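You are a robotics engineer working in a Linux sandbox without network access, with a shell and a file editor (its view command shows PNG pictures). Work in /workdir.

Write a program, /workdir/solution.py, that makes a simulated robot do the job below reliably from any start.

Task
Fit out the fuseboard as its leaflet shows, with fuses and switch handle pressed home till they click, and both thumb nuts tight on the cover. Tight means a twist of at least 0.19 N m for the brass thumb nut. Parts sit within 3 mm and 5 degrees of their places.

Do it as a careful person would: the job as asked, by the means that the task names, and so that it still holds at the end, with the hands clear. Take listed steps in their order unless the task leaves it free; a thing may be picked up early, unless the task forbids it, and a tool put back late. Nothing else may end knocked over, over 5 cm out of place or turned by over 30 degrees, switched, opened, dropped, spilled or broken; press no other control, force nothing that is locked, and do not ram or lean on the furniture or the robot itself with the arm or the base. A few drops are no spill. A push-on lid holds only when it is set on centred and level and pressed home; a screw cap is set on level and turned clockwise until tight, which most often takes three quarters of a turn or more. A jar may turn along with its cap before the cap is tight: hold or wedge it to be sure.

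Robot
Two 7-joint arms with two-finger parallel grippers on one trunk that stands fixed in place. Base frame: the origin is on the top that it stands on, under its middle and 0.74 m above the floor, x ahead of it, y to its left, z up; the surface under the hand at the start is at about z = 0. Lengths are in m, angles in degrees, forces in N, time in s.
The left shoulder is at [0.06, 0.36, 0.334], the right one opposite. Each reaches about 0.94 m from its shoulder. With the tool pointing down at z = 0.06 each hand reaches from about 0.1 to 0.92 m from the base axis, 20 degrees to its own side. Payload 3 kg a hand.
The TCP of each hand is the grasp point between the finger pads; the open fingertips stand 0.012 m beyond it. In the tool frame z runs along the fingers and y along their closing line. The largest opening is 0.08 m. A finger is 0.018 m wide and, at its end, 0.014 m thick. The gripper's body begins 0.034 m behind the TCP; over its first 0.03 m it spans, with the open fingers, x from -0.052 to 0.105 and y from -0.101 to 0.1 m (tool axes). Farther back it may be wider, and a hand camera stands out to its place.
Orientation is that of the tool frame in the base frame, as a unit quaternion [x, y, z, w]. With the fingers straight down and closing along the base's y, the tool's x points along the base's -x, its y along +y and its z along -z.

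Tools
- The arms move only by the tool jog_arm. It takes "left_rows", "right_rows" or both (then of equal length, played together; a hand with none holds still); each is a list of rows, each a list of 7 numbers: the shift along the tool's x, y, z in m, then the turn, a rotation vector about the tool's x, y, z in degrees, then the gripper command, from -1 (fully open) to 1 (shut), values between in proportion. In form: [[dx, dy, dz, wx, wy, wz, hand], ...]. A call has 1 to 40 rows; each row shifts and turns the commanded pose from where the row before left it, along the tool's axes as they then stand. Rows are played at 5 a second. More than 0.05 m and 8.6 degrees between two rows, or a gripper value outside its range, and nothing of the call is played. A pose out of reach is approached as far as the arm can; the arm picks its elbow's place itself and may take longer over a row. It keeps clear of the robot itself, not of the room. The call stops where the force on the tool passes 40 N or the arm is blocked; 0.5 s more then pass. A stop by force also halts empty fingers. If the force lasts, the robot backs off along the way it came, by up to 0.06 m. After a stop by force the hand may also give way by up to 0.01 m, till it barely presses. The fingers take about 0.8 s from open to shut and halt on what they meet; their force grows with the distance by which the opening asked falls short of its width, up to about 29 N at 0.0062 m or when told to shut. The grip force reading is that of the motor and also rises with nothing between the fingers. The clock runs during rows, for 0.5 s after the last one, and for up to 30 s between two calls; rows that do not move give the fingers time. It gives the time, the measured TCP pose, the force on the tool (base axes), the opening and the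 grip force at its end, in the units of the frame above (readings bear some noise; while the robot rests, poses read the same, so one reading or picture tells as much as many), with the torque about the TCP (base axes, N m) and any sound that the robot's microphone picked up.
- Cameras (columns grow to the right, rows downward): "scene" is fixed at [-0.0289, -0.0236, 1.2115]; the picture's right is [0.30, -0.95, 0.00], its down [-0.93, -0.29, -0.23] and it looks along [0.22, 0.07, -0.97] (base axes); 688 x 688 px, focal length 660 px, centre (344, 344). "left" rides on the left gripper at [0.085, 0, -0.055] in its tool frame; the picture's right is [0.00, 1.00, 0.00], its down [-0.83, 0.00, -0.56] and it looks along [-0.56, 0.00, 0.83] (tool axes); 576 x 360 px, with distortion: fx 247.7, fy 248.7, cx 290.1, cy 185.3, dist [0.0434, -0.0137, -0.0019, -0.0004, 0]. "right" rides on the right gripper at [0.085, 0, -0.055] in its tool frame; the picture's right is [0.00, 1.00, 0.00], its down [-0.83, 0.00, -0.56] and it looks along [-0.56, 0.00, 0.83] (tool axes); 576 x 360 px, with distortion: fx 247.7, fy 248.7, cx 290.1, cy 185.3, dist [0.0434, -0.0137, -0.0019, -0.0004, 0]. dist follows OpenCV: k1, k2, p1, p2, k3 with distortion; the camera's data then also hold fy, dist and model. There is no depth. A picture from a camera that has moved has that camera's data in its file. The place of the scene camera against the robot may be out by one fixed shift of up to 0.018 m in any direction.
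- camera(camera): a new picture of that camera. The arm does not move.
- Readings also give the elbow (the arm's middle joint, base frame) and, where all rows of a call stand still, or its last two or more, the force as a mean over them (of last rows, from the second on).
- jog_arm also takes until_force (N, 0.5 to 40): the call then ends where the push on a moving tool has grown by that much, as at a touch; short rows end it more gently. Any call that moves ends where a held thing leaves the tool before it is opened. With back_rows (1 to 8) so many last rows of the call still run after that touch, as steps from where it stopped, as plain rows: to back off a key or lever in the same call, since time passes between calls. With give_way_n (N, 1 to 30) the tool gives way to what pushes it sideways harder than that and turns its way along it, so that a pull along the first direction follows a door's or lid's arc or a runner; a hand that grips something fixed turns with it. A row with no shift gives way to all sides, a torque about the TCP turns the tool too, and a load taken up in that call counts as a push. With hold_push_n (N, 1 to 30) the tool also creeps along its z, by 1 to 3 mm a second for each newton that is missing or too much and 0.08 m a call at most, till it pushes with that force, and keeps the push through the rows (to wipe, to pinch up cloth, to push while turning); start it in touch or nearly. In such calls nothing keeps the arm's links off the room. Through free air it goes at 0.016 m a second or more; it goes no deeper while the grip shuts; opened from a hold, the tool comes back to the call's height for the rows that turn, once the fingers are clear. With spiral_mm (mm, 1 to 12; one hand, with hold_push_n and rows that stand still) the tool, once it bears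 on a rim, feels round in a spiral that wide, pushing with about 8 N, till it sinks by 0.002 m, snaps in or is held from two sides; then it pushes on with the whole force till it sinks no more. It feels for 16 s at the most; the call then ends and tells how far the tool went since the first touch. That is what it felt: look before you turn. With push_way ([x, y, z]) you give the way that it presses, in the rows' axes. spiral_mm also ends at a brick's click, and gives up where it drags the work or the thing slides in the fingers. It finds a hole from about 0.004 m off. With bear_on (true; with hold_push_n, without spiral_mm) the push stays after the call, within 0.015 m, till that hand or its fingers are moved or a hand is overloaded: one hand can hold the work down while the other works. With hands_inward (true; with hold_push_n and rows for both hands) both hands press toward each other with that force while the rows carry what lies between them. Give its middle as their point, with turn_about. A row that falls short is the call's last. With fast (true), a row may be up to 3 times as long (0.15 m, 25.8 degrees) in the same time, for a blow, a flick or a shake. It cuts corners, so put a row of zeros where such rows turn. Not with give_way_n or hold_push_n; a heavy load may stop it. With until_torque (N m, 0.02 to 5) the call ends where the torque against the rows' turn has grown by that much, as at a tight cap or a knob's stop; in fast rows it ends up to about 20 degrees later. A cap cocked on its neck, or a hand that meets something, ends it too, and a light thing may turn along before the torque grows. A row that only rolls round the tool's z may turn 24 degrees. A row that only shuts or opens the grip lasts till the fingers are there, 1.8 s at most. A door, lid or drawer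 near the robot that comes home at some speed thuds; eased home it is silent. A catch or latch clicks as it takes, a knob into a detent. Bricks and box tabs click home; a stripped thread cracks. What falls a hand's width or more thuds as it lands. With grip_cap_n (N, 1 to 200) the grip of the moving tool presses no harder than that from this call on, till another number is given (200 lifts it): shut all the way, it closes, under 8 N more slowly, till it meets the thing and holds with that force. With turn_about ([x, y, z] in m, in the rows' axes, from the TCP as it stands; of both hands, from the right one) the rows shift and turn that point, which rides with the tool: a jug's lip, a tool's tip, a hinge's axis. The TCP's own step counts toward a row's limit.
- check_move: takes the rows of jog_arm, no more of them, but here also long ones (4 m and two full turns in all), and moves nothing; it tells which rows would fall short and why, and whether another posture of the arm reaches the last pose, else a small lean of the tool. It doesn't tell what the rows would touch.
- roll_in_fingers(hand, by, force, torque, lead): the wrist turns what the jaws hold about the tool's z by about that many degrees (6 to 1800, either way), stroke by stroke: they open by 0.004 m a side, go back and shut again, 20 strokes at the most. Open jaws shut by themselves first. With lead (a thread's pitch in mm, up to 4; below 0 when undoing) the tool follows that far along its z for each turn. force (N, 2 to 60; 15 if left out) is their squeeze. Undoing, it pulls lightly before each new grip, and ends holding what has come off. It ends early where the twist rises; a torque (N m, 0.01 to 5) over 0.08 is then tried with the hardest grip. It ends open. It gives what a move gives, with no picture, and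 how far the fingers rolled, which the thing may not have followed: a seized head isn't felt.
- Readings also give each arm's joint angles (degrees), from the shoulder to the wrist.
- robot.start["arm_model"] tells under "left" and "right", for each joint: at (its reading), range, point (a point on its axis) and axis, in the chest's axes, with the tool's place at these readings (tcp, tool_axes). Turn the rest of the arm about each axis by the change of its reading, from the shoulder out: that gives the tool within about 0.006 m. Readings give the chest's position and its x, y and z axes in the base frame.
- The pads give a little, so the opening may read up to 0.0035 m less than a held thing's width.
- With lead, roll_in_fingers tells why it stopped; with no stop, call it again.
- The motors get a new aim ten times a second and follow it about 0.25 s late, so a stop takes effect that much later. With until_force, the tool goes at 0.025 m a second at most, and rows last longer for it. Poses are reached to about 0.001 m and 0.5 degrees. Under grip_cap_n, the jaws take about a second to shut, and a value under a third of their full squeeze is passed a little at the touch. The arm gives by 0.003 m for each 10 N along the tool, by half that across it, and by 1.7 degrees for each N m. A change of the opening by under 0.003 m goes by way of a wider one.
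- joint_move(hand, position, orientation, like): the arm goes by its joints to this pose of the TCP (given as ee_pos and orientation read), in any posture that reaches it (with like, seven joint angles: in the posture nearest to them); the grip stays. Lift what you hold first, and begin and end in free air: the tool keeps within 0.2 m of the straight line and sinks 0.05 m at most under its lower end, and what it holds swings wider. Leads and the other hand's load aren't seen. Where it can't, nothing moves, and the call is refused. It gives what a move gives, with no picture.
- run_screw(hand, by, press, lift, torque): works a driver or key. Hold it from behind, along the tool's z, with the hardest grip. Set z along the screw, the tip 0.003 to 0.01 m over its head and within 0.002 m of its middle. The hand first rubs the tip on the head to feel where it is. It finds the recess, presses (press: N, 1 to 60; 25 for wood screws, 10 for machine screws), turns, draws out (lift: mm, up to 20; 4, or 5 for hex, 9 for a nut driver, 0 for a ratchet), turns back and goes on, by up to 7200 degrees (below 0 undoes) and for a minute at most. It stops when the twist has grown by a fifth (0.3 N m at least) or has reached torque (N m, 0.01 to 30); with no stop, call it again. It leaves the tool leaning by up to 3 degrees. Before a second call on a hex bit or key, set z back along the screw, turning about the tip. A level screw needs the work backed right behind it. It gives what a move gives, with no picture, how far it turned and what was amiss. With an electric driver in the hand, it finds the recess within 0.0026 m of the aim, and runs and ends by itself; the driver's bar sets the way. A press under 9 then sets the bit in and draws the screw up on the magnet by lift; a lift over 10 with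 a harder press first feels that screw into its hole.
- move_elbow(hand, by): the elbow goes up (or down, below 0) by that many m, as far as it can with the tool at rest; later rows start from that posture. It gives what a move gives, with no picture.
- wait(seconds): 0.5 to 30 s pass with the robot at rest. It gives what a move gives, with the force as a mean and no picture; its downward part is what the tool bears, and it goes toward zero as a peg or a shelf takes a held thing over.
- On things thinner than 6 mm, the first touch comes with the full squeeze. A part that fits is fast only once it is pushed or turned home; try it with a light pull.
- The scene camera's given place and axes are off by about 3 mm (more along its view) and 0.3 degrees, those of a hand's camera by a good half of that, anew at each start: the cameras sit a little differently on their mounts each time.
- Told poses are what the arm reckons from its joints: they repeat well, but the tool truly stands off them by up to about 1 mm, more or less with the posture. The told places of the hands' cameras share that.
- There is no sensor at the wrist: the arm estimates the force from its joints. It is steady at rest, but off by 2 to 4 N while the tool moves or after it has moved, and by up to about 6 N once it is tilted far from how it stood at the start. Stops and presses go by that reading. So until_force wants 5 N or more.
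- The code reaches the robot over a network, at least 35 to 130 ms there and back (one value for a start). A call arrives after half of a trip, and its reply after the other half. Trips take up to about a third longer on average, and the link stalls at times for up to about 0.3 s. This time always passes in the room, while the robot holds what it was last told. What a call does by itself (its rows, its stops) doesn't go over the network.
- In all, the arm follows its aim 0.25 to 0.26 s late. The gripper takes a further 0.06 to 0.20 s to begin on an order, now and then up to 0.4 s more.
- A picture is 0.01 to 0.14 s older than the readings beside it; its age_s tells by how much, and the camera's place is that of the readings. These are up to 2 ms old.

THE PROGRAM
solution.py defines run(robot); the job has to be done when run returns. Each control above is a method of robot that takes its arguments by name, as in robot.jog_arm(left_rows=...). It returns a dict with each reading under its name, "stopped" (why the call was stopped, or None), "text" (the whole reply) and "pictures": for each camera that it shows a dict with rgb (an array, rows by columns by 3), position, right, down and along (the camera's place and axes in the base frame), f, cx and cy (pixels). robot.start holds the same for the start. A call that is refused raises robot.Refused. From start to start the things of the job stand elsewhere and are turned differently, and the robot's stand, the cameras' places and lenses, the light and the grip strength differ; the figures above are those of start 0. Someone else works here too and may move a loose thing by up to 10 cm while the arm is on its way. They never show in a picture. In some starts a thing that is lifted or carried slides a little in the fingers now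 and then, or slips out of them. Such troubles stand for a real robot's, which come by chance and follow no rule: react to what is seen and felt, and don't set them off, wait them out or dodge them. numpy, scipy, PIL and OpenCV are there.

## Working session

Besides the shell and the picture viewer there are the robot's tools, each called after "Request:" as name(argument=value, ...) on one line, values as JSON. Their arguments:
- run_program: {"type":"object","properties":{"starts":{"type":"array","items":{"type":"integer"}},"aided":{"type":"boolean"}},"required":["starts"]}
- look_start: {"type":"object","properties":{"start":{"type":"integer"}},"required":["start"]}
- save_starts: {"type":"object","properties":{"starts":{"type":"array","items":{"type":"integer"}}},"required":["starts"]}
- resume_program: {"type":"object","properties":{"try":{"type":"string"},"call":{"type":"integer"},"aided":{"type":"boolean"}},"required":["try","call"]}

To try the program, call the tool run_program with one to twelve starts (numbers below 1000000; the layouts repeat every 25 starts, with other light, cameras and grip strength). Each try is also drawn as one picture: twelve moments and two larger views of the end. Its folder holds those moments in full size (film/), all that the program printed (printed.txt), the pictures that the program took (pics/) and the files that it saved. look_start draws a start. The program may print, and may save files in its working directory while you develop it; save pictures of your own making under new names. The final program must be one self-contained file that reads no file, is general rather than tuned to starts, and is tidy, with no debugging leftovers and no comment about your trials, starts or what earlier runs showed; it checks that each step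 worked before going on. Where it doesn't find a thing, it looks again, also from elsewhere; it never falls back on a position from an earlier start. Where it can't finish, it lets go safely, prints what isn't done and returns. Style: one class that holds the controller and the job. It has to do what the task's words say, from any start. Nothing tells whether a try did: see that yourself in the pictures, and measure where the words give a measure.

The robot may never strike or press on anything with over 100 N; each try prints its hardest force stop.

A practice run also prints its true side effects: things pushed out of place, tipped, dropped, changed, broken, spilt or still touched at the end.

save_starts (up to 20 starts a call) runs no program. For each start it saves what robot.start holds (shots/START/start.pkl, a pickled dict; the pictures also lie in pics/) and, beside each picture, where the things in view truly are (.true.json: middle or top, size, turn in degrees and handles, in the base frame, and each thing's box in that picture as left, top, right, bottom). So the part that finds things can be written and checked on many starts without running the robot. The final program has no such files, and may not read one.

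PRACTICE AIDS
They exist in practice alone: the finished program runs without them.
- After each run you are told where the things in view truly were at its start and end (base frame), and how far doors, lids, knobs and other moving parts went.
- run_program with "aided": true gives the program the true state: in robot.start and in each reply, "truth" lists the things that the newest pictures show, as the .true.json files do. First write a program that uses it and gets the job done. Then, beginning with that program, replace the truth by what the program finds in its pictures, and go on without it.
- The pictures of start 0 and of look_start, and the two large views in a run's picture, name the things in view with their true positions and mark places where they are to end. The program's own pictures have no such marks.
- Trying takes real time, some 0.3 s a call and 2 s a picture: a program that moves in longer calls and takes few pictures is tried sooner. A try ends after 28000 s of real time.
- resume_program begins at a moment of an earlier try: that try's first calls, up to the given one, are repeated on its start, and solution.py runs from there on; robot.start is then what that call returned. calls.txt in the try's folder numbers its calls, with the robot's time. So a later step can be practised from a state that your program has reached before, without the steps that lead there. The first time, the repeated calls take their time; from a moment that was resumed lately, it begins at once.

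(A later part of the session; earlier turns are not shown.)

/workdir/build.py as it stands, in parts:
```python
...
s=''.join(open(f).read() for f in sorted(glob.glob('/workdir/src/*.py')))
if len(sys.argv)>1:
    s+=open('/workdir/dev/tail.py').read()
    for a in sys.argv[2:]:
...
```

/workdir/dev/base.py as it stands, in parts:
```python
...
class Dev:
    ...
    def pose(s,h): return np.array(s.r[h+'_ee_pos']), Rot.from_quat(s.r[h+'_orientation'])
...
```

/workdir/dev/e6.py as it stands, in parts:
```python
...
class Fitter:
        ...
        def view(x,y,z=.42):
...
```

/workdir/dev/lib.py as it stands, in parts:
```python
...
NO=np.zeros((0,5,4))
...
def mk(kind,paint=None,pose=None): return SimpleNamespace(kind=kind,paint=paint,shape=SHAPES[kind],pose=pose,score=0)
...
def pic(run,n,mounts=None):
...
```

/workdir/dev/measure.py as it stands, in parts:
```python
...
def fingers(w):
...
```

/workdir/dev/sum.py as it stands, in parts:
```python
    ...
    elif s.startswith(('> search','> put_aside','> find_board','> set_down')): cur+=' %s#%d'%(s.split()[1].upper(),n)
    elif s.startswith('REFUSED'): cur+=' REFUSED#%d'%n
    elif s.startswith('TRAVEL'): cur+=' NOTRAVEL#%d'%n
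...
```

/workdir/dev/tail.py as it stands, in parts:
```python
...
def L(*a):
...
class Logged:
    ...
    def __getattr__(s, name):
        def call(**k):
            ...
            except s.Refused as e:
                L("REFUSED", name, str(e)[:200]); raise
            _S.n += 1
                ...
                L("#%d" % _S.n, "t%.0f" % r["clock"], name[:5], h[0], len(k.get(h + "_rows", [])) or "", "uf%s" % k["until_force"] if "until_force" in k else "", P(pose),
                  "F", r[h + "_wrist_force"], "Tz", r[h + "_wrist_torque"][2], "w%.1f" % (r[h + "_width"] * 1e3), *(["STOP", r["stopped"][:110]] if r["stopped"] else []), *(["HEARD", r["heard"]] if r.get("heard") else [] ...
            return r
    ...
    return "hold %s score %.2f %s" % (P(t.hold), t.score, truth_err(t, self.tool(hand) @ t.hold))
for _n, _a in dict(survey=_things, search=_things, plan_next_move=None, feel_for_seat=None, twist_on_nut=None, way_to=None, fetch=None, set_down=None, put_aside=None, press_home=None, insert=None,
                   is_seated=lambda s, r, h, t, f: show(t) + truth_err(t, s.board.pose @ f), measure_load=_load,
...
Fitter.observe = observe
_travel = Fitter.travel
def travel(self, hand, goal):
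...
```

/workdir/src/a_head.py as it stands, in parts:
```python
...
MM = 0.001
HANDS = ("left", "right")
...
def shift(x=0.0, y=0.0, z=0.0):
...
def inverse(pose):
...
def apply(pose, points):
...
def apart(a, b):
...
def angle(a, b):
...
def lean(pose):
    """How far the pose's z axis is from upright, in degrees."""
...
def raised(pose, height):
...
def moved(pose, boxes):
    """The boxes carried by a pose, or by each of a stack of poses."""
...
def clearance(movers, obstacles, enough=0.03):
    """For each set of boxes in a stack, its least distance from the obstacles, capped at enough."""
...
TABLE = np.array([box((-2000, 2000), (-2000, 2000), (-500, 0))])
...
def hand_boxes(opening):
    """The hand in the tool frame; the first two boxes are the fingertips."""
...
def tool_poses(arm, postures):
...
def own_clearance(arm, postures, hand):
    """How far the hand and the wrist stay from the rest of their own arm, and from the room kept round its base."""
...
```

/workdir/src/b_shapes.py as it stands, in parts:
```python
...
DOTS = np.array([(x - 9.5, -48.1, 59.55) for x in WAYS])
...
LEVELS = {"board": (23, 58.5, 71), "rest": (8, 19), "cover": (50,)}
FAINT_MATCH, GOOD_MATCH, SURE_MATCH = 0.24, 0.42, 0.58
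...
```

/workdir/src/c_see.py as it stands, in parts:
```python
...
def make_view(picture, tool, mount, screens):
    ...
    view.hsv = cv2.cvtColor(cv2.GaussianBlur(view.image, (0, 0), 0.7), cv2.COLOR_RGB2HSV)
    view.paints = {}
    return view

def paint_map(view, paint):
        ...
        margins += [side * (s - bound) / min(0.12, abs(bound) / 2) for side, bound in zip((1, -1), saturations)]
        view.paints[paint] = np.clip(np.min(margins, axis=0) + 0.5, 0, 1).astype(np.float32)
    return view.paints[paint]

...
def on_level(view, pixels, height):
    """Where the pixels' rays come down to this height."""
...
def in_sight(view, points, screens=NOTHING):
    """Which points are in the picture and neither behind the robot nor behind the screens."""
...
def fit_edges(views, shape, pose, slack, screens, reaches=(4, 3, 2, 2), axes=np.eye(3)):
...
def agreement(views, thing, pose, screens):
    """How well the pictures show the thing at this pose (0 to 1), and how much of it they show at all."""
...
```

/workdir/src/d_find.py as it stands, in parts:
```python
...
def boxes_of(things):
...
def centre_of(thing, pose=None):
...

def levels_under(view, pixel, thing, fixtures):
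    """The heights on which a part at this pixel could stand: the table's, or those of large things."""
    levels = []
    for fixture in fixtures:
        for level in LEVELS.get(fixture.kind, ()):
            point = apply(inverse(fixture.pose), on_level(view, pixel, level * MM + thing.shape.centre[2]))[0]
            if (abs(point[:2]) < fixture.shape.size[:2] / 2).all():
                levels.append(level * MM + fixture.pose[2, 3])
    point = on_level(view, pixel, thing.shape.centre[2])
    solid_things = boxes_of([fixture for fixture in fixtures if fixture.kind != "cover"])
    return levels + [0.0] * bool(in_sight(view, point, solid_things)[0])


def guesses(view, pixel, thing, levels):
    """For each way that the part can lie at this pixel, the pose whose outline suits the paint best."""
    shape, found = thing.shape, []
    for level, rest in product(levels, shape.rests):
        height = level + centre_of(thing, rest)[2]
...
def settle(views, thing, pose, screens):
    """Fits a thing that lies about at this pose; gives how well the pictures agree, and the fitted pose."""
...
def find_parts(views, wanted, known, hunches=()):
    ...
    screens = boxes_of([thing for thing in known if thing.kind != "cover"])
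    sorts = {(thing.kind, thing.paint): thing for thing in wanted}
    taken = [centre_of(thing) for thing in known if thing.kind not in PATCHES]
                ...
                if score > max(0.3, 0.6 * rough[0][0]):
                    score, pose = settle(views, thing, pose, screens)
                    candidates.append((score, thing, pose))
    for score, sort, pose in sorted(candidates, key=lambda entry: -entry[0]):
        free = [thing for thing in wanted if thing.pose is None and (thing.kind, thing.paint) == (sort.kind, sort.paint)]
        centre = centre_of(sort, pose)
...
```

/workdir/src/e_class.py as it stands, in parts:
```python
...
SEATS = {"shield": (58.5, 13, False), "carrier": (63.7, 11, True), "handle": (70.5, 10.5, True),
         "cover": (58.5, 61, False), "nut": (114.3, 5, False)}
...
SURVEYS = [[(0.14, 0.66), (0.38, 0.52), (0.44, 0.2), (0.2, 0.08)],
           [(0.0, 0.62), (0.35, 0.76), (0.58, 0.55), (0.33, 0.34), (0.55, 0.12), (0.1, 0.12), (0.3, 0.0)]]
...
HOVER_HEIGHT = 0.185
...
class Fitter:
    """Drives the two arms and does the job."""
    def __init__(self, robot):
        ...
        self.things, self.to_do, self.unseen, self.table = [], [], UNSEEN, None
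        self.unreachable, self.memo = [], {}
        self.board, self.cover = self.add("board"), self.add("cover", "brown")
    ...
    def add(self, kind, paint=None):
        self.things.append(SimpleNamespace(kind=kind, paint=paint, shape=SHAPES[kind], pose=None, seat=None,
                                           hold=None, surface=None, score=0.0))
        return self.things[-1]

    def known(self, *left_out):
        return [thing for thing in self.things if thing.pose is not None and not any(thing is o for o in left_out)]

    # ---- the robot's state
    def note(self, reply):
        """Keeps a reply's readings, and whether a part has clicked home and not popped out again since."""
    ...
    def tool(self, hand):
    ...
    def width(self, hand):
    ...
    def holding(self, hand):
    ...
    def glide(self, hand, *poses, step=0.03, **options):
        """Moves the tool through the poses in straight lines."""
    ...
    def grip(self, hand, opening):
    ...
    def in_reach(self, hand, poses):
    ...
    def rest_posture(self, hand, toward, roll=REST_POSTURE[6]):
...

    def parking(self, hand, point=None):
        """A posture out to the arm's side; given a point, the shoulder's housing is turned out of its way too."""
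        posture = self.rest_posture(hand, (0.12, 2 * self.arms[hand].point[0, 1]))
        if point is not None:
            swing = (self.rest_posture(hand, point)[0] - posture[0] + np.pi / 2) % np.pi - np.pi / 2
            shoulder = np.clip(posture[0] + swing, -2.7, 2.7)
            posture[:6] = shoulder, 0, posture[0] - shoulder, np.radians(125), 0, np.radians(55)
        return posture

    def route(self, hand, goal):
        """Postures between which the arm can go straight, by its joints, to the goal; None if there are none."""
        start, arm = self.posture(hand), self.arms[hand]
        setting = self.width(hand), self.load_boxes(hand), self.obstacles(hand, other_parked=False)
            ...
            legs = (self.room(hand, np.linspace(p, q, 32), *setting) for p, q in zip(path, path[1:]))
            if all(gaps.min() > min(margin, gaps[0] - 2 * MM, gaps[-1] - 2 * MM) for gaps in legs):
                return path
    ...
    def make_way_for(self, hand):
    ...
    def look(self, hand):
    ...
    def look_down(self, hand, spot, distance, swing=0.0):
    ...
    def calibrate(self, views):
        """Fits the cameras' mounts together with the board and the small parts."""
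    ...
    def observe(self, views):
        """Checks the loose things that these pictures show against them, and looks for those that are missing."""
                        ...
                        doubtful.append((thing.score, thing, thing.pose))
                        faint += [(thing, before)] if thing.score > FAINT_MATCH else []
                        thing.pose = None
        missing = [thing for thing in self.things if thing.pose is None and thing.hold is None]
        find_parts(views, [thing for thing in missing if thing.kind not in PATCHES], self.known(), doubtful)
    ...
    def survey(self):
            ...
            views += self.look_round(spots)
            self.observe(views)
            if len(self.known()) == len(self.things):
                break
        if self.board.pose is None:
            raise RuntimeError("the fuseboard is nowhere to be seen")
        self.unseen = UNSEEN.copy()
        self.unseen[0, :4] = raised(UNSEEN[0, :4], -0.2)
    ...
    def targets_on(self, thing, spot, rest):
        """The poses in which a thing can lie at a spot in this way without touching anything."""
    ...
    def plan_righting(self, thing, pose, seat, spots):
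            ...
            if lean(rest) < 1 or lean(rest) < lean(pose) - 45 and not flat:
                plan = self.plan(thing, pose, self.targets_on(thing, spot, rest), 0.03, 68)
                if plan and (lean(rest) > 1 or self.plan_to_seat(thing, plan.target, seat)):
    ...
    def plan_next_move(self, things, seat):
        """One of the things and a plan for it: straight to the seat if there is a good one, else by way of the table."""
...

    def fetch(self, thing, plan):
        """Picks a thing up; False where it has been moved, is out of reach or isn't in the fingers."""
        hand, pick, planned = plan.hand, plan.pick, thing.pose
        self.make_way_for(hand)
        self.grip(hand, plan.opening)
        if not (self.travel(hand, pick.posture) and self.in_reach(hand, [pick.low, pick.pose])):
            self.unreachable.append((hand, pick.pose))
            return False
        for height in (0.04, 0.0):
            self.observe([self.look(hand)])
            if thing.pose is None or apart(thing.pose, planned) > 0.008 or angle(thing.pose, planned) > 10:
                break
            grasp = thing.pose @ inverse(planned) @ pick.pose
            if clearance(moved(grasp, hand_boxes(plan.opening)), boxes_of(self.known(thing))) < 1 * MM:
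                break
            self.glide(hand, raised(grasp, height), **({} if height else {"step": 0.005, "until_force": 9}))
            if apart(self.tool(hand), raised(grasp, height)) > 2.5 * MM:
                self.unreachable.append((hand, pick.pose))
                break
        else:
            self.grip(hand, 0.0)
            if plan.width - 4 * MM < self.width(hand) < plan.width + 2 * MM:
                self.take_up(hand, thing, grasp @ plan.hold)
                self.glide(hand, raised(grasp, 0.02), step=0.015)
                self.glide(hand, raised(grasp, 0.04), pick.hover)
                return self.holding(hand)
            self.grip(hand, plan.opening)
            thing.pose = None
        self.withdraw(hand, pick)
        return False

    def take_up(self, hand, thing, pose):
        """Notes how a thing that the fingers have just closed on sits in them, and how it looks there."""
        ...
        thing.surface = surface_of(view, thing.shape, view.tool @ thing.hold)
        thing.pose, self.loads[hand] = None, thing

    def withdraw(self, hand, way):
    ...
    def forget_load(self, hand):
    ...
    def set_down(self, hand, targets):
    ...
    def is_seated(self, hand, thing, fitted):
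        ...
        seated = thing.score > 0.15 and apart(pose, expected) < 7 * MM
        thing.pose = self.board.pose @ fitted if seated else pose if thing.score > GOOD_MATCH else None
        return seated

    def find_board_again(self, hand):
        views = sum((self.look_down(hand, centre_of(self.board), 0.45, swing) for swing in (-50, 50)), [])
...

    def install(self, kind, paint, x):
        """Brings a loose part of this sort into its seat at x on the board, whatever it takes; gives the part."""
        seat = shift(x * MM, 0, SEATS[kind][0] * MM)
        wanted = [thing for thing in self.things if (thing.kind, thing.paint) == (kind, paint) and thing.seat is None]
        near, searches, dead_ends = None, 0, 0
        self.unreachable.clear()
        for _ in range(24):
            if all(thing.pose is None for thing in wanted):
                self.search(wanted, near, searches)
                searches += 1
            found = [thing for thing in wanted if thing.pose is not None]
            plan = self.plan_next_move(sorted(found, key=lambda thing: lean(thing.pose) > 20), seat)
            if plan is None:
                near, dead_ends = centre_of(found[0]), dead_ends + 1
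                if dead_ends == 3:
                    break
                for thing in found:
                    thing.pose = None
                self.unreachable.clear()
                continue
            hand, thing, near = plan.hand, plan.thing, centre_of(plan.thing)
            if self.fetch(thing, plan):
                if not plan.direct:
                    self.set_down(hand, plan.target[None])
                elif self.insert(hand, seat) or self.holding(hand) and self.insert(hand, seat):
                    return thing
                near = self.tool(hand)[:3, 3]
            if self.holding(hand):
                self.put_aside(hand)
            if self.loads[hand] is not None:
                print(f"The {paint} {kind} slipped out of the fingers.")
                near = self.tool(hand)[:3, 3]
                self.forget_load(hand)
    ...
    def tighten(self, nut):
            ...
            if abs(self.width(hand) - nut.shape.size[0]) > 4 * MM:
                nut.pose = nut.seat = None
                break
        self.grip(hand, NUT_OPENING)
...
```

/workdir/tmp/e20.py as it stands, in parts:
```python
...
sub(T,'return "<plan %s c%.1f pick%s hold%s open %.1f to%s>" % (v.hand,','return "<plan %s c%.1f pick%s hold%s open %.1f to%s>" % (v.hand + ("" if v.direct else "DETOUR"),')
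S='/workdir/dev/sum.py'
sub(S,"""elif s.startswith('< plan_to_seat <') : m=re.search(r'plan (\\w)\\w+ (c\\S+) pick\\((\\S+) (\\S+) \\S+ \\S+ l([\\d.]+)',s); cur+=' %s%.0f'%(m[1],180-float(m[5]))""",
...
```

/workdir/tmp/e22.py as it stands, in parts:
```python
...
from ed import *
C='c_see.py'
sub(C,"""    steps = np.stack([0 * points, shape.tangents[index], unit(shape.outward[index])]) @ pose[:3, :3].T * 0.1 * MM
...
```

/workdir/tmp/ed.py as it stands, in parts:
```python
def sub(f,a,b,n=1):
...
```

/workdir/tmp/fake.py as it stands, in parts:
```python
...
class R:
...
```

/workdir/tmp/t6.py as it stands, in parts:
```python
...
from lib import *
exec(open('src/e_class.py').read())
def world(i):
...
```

View /workdir/tmp/a.png

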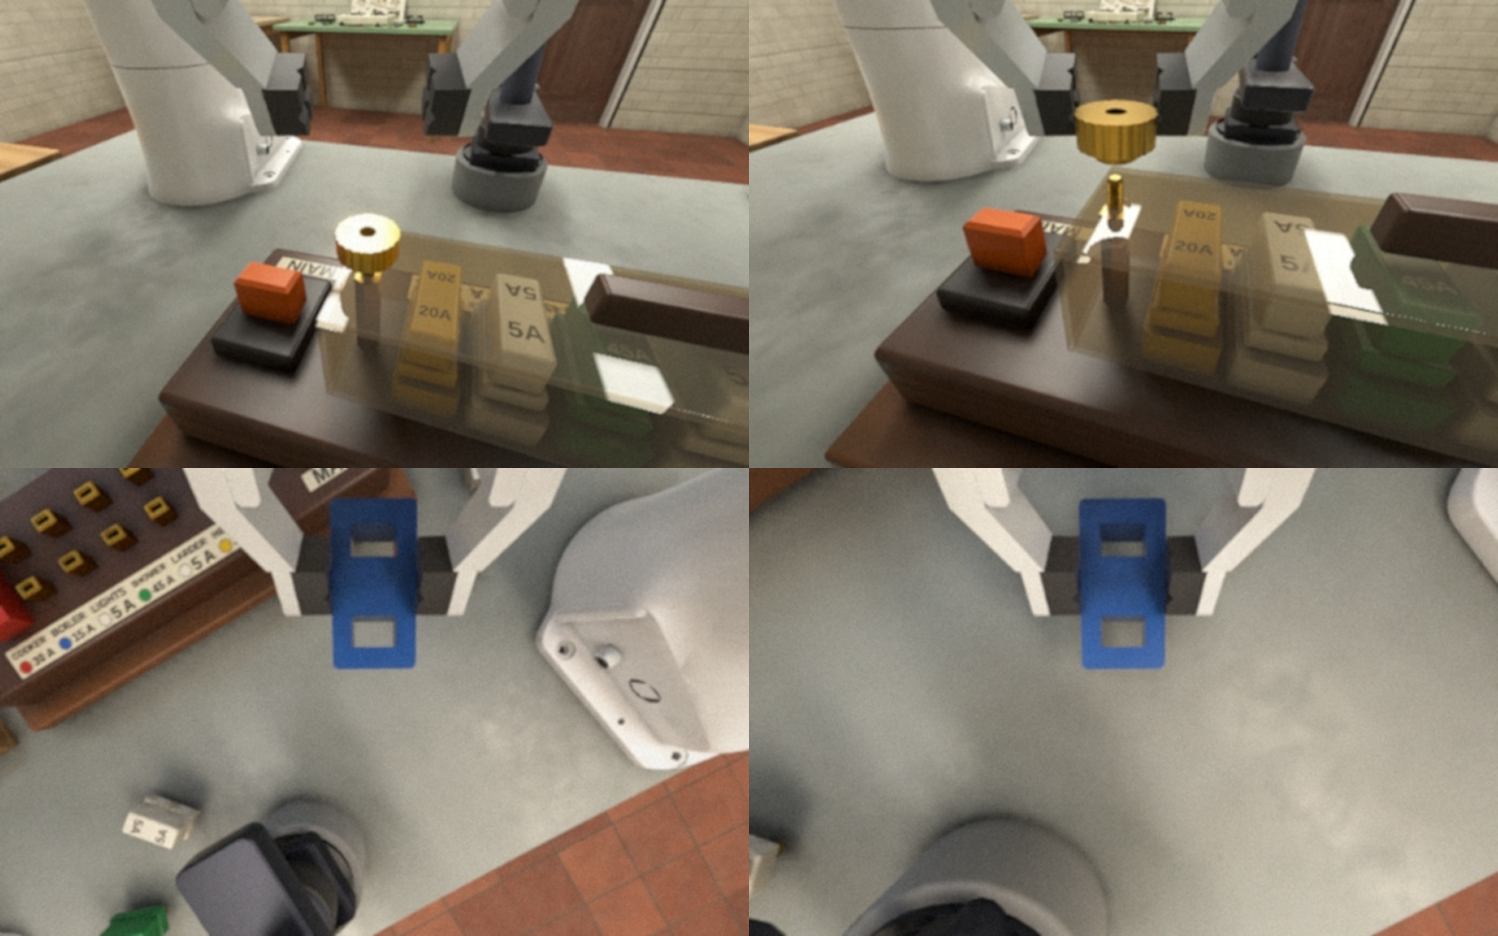

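```bash
cd /workdir; export OMP_NUM_THREADS=1 OPENBLAS_NUM_THREADS=1; cat > tmp/e23.py <<'EOF'
import sys; sys.path.insert(0,'/workdir/tmp')
from ed import *
E,C,D='e_class.py','c_see.py','d_find.py'
sub(C,"    view.paints = {}\n","    view.glare, view.paints = image[..., :2].min(2) > 240, {}\n")
sub(C,"""        view.paints[paint] = np.clip(np.min(margins, axis=0) + 0.5, 0, 1).astype(np.float32)
""","""        match = np.clip(np.min(margins, axis=0) + 0.5, 0, 1).astype(np.float32)
        if paint == "brass":
            reach = int(0.03 * view.lens[0, 0] / max(view.told[2, 3], 0.15))
            match = np.maximum(match, view.glare * cv2.dilate(cv2.erode(match, None), np.ones((reach, reach))))
        view.paints[paint] = match
""")
func('levels_under','''
def levels_under(view, pixel, thing, fixtures):
    """The heights on which a part at this pixel could stand: the table's, or those of large things."""
    levels = []
    for fixture in fixtures:
        if fixture.kind == "board" and thing.paint == "white":
            point = apply(inverse(fixture.pose), on_level(view, pixel, DOTS[0, 2] * MM))[0]
            if abs(point[0]) < 0.16 and abs(point[1] + 0.0435) < 0.01:
                return []
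        for level in LEVELS.get(fixture.kind, ()):
            point = apply(inverse(fixture.pose), on_level(view, pixel, level * MM + thing.shape.centre[2]))[0]
            if (abs(point[:2]) < fixture.shape.size[:2] / 2).all():
                levels.append(level * MM + fixture.pose[2, 3])
    point = on_level(view, pixel, thing.shape.centre[2])
    solid_things = boxes_of([fixture for fixture in fixtures if fixture.kind != "cover"])
    return levels + [0.0] * bool(in_sight(view, point, solid_things)[0])
''',D)
sub(D,'''    """The heights on which a part at this pixel could stand: the table's, or those of large things."""''',
 '''    """The heights on which a part at this pixel could stand, on the table or a large thing; none for the label."""''')
sub(D,"""                    score, pose = settle(views, thing, pose, screens)
                    candidates.append((score, thing, pose))
""","""                    score, pose = settle(views, thing, pose, screens)
                    gap = clearance(moved(pose, thing.shape.boxes), supports)
                    candidates.append((score - 0.2 * (gap < -7 * MM or gap > 5 * MM), thing, pose))
""")
sub(D,"""    sorts = {(thing.kind""","""    supports = np.concatenate([boxes_of(known), TABLE])
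    sorts = {(thing.kind""")
method('parking','''
    def parking(self, hand, point=None):
        """A posture out to the arm's side; given a point, the shoulder is turned and leant out of its way too."""
        posture = self.rest_posture(hand, (0.12, 2 * self.arms[hand].point[0, 1]))
        if point is not None:
            toward = self.rest_posture(hand, point)[0] - posture[0]
            swing = (toward + np.pi / 2) % np.pi - np.pi / 2
            tilt = -0.2 * np.sign(np.cos(toward - swing))
            shoulder = np.clip(posture[0] + swing, -2.7, 2.7)
            posture[:6] = shoulder, tilt, posture[0] - shoulder, 2.15 - tilt * np.cos(swing), 0, 1.55
        return posture
''')
sub(E,"if all(gaps.min() > min(margin, gaps[0] - 2 * MM, gaps[-1] - 2 * MM) for gaps in legs):","if all(gaps.min() > min(margin, gaps[0] - 2 * MM, max(gaps[-1] - 2 * MM, 0)) for gaps in legs):")
method('travel','''
    def swing_to(self, hand, posture, tool):
        """Goes by the joints; gives whether the arm got there, or None where the robot refuses."""
        try:
            arrived = self.note(self.robot.joint_move(
                hand=hand, position=tool[:3, 3].tolist(), like=np.degrees(posture).tolist(),
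                orientation=Rotation.from_matrix(tool[:3, :3]).as_quat().tolist()))
        except self.robot.Refused:
            return None
        self.aims[hand] = tool if arrived else self.tool(hand)
        return arrived

    def travel(self, hand, goal):
        """Takes the arm to a posture; False where it found no way, was stopped or lost its load.

        Near the other arm the robot refuses joint moves sooner than rows, so short stretches there are jogged.
        """
        if self.tool(hand)[2, 3] < HOVER_HEIGHT - 0.02:
            self.glide(hand, raised(self.aims[hand], HOVER_HEIGHT - self.aims[hand][2, 3]), until_force=15)
        path = self.route(hand, goal)
        if path is None:
            return False
        legs = [(start, end) for start, end in zip(path, path[1:]) if abs(end - start).max() > 0.01]
        while legs:
            start, end = legs.pop(0)
            tools = tool_poses(self.arms[hand], np.linspace(start, end, 21))
            points = tools[:, :3, 3]
            swerve = np.linalg.norm(points - np.linspace(points[0], points[-1], 21), axis=1).max()
            straight = swerve < 0.16 and points[:, 2].min() > points[[0, -1], 2].min() - 0.04
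            arrived = self.swing_to(hand, end, tools[-1]) if straight else None
            if arrived is None and abs(end - start).max() > 0.35:
                legs[:0] = [(start, (start + end) / 2), ((start + end) / 2, end)]
            elif arrived is None:
                arrived = self.in_reach(hand, tools[10::10]) and self.glide(hand, *tools[10::10])
            if arrived is not None and not arrived:
                return False
        return True
''')
sub(E,"""pose=None, seat=None,
                                           hold=None, surface=None, score=0.0))
        return self.things[-1]
""","""pose=None, seat=None,
                                           hold=None, surface=None, last=None, score=0.0))
        return self.things[-1]

    def lose(self, thing, near):
        thing.pose, thing.seat, thing.hold, thing.last = None, None, None, near
""")
sub(E,"""                        faint += [(thing, before)] if thing.score > FAINT_MATCH else []
                        thing.pose = None
""","""                        faint += [(thing, before)] if thing.score > FAINT_MATCH else []
                        self.lose(thing, centre_of(thing, before))
""")
method('search','''
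    def search(self, wanted):
        """Looks for lost things round the places where they were last, then everywhere till a wanted one is found."""
        for thing in self.things:
            if thing.pose is None and thing.last is not None:
                hand = HANDS[int(thing.last[1] < 0)]
                self.grip(hand, 0.0)
                views = [view for swing in (-50, 50) for view in self.look_down(hand, thing.last, 0.38, swing)]
                self.observe(views or [self.look(hand)])
                thing.last = None
        for spots, swing in zip(SURVEYS * 2, (0, 0, 60, -60)):
            if any(thing.pose is not None for thing in wanted):
                return
            self.observe(self.look_round(spots, swing))
        if all(thing.pose is None for thing in wanted):
            raise RuntimeError(f"no {wanted[0].paint} {wanted[0].kind} is to be seen")
''')
sub(E,"""        self.observe(views)
        self.calibrate(views)
        self.table =""","""        self.observe(views)
        if any(thing.pose is None for thing in self.things):
            views += self.look_round(SURVEYS[1], 40)
            self.observe(views)
        self.calibrate(views)
        self.table =""")
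sub(E,"plan = self.plan(thing, pose, self.targets_on(thing, spot, rest), 0.03, 68)","plan = self.plan(thing, pose, self.targets_on(thing, spot, rest), 0.03, 68, makeshift=lean(pose) > 135)")
method('fetch','''
    def fetch(self, thing, plan):
        """Picks a thing up; False where it has been moved, is out of reach or isn't in the fingers."""
        hand, pick, planned = plan.hand, plan.pick, thing.pose
        self.make_way_for(hand)
        self.grip(hand, plan.opening)
        self.failed.append((hand, pick.pose))
        if not (self.travel(hand, pick.posture) and self.in_reach(hand, [pick.low, pick.pose])):
            return False
        for height in (0.04, 0.0):
            self.observe([self.look(hand)])
            if thing.pose is None or apart(thing.pose, planned) > 0.008 or angle(thing.pose, planned) > 10:
                break
            grasp = thing.pose @ inverse(planned) @ pick.pose
            if clearance(moved(grasp, hand_boxes(plan.opening)), boxes_of(self.known(thing))) < 1 * MM:
                break
            self.glide(hand, raised(grasp, height), **({} if height else {"step": 0.005, "until_force": 9}))
            if apart(self.tool(hand), raised(grasp, height)) > 2.5 * MM:
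                break
        else:
            self.grip(hand, 0.0)
            if plan.width - 4 * MM < self.width(hand) < plan.width + 2 * MM:
                self.failed.pop()
                self.take_up(hand, thing, grasp @ plan.hold)
                self.glide(hand, raised(grasp, 0.02), step=0.015)
                self.glide(hand, raised(grasp, 0.04), pick.hover)
                return self.holding(hand)
            self.grip(hand, plan.opening)
            self.lose(thing, centre_of(thing))
        self.withdraw(hand, pick)
        return False
''')
sub(E,"self.unreachable","self.failed",0)
sub(E,"thing.pose, self.loads[hand] = None, thing","thing.pose, thing.last, self.loads[hand] = None, None, thing")
sub(E,"""        thing.pose = self.board.pose @ fitted if seated else pose if thing.score > GOOD_MATCH else None
        return seated""","""        thing.pose = self.board.pose @ fitted if seated else pose
        if not seated and thing.score < GOOD_MATCH:
            self.lose(thing, pose[:3, 3])
        return seated""")
method('install','''
    def install(self, kind, paint, x):
        """Brings a loose part of this sort into its seat at x on the board, whatever it takes; gives the part."""
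        seat, dead_ends = shift(x * MM, 0, SEATS[kind][0] * MM), 0
        wanted = [thing for thing in self.things if (thing.kind, thing.paint) == (kind, paint) and thing.seat is None]
        self.failed.clear()
        for _ in range(20):
            self.search(wanted)
            found = [thing for thing in wanted if thing.pose is not None]
            plan = self.plan_next_move(sorted(found, key=lambda thing: lean(thing.pose) > 20), seat)
            if plan is None:
                dead_ends += 1
                if dead_ends == 3:
                    break
                for thing in found:
                    self.lose(thing, centre_of(thing))
                self.failed.clear()
                continue
            hand, thing = plan.hand, plan.thing
            if self.fetch(thing, plan):
                if not plan.direct:
                    self.set_down(hand, plan.target[None])
                elif self.insert(hand, seat) or self.holding(hand) and self.insert(hand, seat):
                    return thing
            if self.holding(hand):
                self.put_aside(hand)
            if self.loads[hand] is not None:
                print(f"The {paint} {kind} slipped out of the fingers.")
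                self.forget_load(hand)
                self.lose(thing, self.tool(hand)[:3, 3])
        raise RuntimeError(f"the {paint} {kind} can't be seated")
''')
sub(E,"                nut.pose = nut.seat = None\n","                self.lose(nut, middle[:3, 3])\n")
T='/workdir/dev/tail.py'
sub(T,'dict(survey=_things, search=_things, ','dict(survey=_things, ')
sub(T,'L("REFUSED", name, str(e)[:200]); raise','L("REFUSED", name, str(e)[:200], np.round(k.get("like", 0))); raise')
sub(T,'"w%.1f" % (r[h + "_width"] * 1e3),','"w%.1f" % (r[h + "_width"] * 1e3), *([np.round(r[h + "_joint angles"]).astype(int).tolist(), "off%.0f" % abs(np.subtract(r[h + "_joint angles"], k["like"])).max()] if "like" in k else []),')
sub(T,"_travel = Fitter.travel","""_look_round = Fitter.look_round
def look_round(self, *a):
    L("LOOKROUND"); return _look_round(self, *a)
Fitter.look_round = look_round
_travel = Fitter.travel""")
S='/workdir/dev/sum.py'
sub(S,"    elif s.startswith('REFUSED'): cur+=' REFUSED#%d'%n","    elif s.startswith('REFUSED'): cur+='~'\n    elif s.startswith('LOOKROUND'): cur+=' LOOKROUND#%d'%n")
EOF
python tmp/e23.py; python build.py; python - <<'EOF'
import sys; sys.path.insert(0,'/workdir/tmp'); sys.path.insert(0,'/workdir/dev')
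from t6 import *
f=world(0); print(np.degrees(f.arms['right'].limits).round(0).tolist())
for b in (-70,-30,0,20,40,66,90):
    q=f.parking('right',np.array([.06+.2*np.cos(np.radians(b)),-.36+.2*np.sin(np.radians(b))])); t=tool_poses(f.arms['right'],q[None])[0]; print(b,np.degrees(q).round(0),t[:3,3],own_clearance(f.arms['right'],q[None],hand_boxes(.08)))
EOF
cat > tmp/w6.py <<'EOF'
import sys; sys.path.insert(0,'dev')
from lib import *
run='021_start1'; L=open(f'runs/{run}/log.txt').read().split('\n'); n=0
for l in L:
    m=re.match(r'\s*#(\d+) camera',l)
    if m: n=int(m[1])
    if '< measure_board' in l and n>462:
        v=pic(run,n); T=[t for t in v.ck.things if t.pose is not None]; B=v.ck.board; s='%d:'%n
        load=[t for t in v.ck.things if t.kind=='nut'][0]
        for cover in (0,1):
            sc=boxes_of([t for t in T if t is not B and (cover or t.kind!='cover')])
            p=fit_edges([v],B.shape,B.pose,[1.5,1.5,1,.15,.15,.4],sc,(5,4,3,2,2)); a=agreement([v],B,p,sc)
            wrong=[]
            for d in ((.015,0),(0,.015),(-.03,.02),(0,-.032),(.05,.05)):
                q=fit_edges([v],B.shape,shift(*d)@B.pose,[1.5,1.5,1,.15,.15,.4],sc,(5,4,3,2,2)); wrong.append(agreement([v],B,q,sc)[0])
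            s+='  | %.2f share %.2f wrong %.2f %s'%(a[0],a[1]**.5,max(wrong),((p-B.pose)[:3,3]*1e3).round(1))
        if n==615:
            nut=mk('nut','brass'); s+=' nut %.2f'%agreement([v],nut,B.pose@shift(.08,0,.1143),NO)[0]
        print(s)
EOF
python tmp/w6.py
```

```text
1730 lines
[[-164.0, 164.0], [-99.0, 99.0], [-164.0, 164.0], [6.0, 174.0], [-164.0, 164.0], [-33.0, 179.0], [-209.0, 119.0]]
-70 [-70. -11. -11. 134.   0.  89. -45.] [ 0.12  -0.705  0.297] [0.03]
-30 [-30. -11. -51. 130.   0.  89. -45.] [ 0.131 -0.727  0.295] [0.03]
0 [ -0. -11. -81. 125.   0.  89. -45.] [ 0.136 -0.756  0.29 ] [0.03]
20 [-155.   11.   74.  121.    0.   89.  -45.] [ 0.139 -0.777  0.277] [0.03]
40 [-140.   11.   59.  117.    0.   89.  -45.] [ 0.139 -0.799  0.277] [0.03]
66 [-114.   11.   33.  114.    0.   89.  -45.] [ 0.139 -0.819  0.269] [0.03]
90 [-90.  11.   9. 112.   0.  89. -45.] [ 0.139 -0.828  0.264] [0.03]
476:  | 0.39 share 0.52 wrong 0.36 [ 2.  -0.1  5.8]  | 0.39 share 0.52 wrong 0.36 [ 2.  -0.1  5.8]
478:  | 0.44 share 0.48 wrong 0.41 [-0.1 -0.8 -1.8]  | 0.44 share 0.48 wrong 0.41 [-0.1 -0.8 -1.8]
484:  | 0.64 share 0.44 wrong 0.62 [ 0.5 -0.6 -0.3]  | 0.64 share 0.44 wrong 0.62 [ 0.5 -0.6 -0.3]
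516:  | 0.36 share 0.28 wrong 0.20 [-0.9  0.6 -0.5]  | 0.00 share 0.00 wrong 0.23 [-0.8  0.5  0.2]
518:  | 0.43 share 0.24 wrong 0.23 [-0.9  0.4 -1.3]  | 0.00 share 0.00 wrong 0.27 [-0.4  0.   0.6]
524:  | 0.37 share 0.27 wrong 0.24 [-0.8  0.3 -1. ]  | 0.00 share 0.00 wrong 0.19 [-0.5  0.   0. ]
533:  | 0.62 share 0.22 wrong 0.39 [ 1.7 -0.2 -0.2]  | 0.00 share 0.00 wrong 0.06 [ 1.5  0.3 -0.6]
607:  | 0.39 share 0.23 wrong 0.19 [0.2 1.3 0.1]  | 0.00 share 0.00 wrong 0.06 [0.3 1.8 0.9]
609:  | 0.32 share 0.20 wrong 0.15 [ 0.3  0.8 -1. ]  | 0.00 share 0.00 wrong 0.00 [ 0.6  0.8 -1.4]
615:  | 0.39 share 0.21 wrong 0.18 [ 0.1  1.  -0.1]  | 0.00 share 0.00 wrong 0.00 [0.4 1.7 0.9] nut 0.50
642:  | 0.44 share 0.60 wrong 0.32 [-1.3  1.1 -0.9]  | 0.46 share 0.46 wrong 0.37 [-1.3  1.  -1.1]
644:  | 0.42 share 0.52 wrong 0.34 [-1.4  1.1 -1.2]  | 0.43 share 0.45 wrong 0.37 [-1.4  1.1 -1.2]
650:  | 0.44 share 0.57 wrong 0.35 [-1.1  0.9 -0.7]  | 0.50 share 0.45 wrong 0.40 [-1.1  0.9 -0.8]
656:  | 0.45 share 0.31 wrong 0.31 [ 0.9 -0.5 -0.5]  | 0.00 share 0.00 wrong 0.31 [ 0.9  0.2 -0.2]
```

```bash
cd /workdir; ls; wc -l src/*.py solution.py; ls runs | tail -30
```

```text
build.py
dev
pics
runs
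shots
solution.py
src
start0
tmp
   286 src/a_head.py
   134 src/b_shapes.py
   247 src/c_see.py
   213 src/d_find.py
   850 src/e_class.py
  1730 solution.py
  3460 total
011_start15
011_start3
011_start7
011_start8
011_start9
012_start16
012_start17
012_start18
012_start19
012_start20
012_start21
012_start22
012_start23
012_start24
013_start0
014_start0
014_start3
015_start1
015_start3
016_start0
016_start3
016_start8
017_start3
018_start3
019_start19
020_start20
021_start0
021_start1
021_start20
022_start20
```

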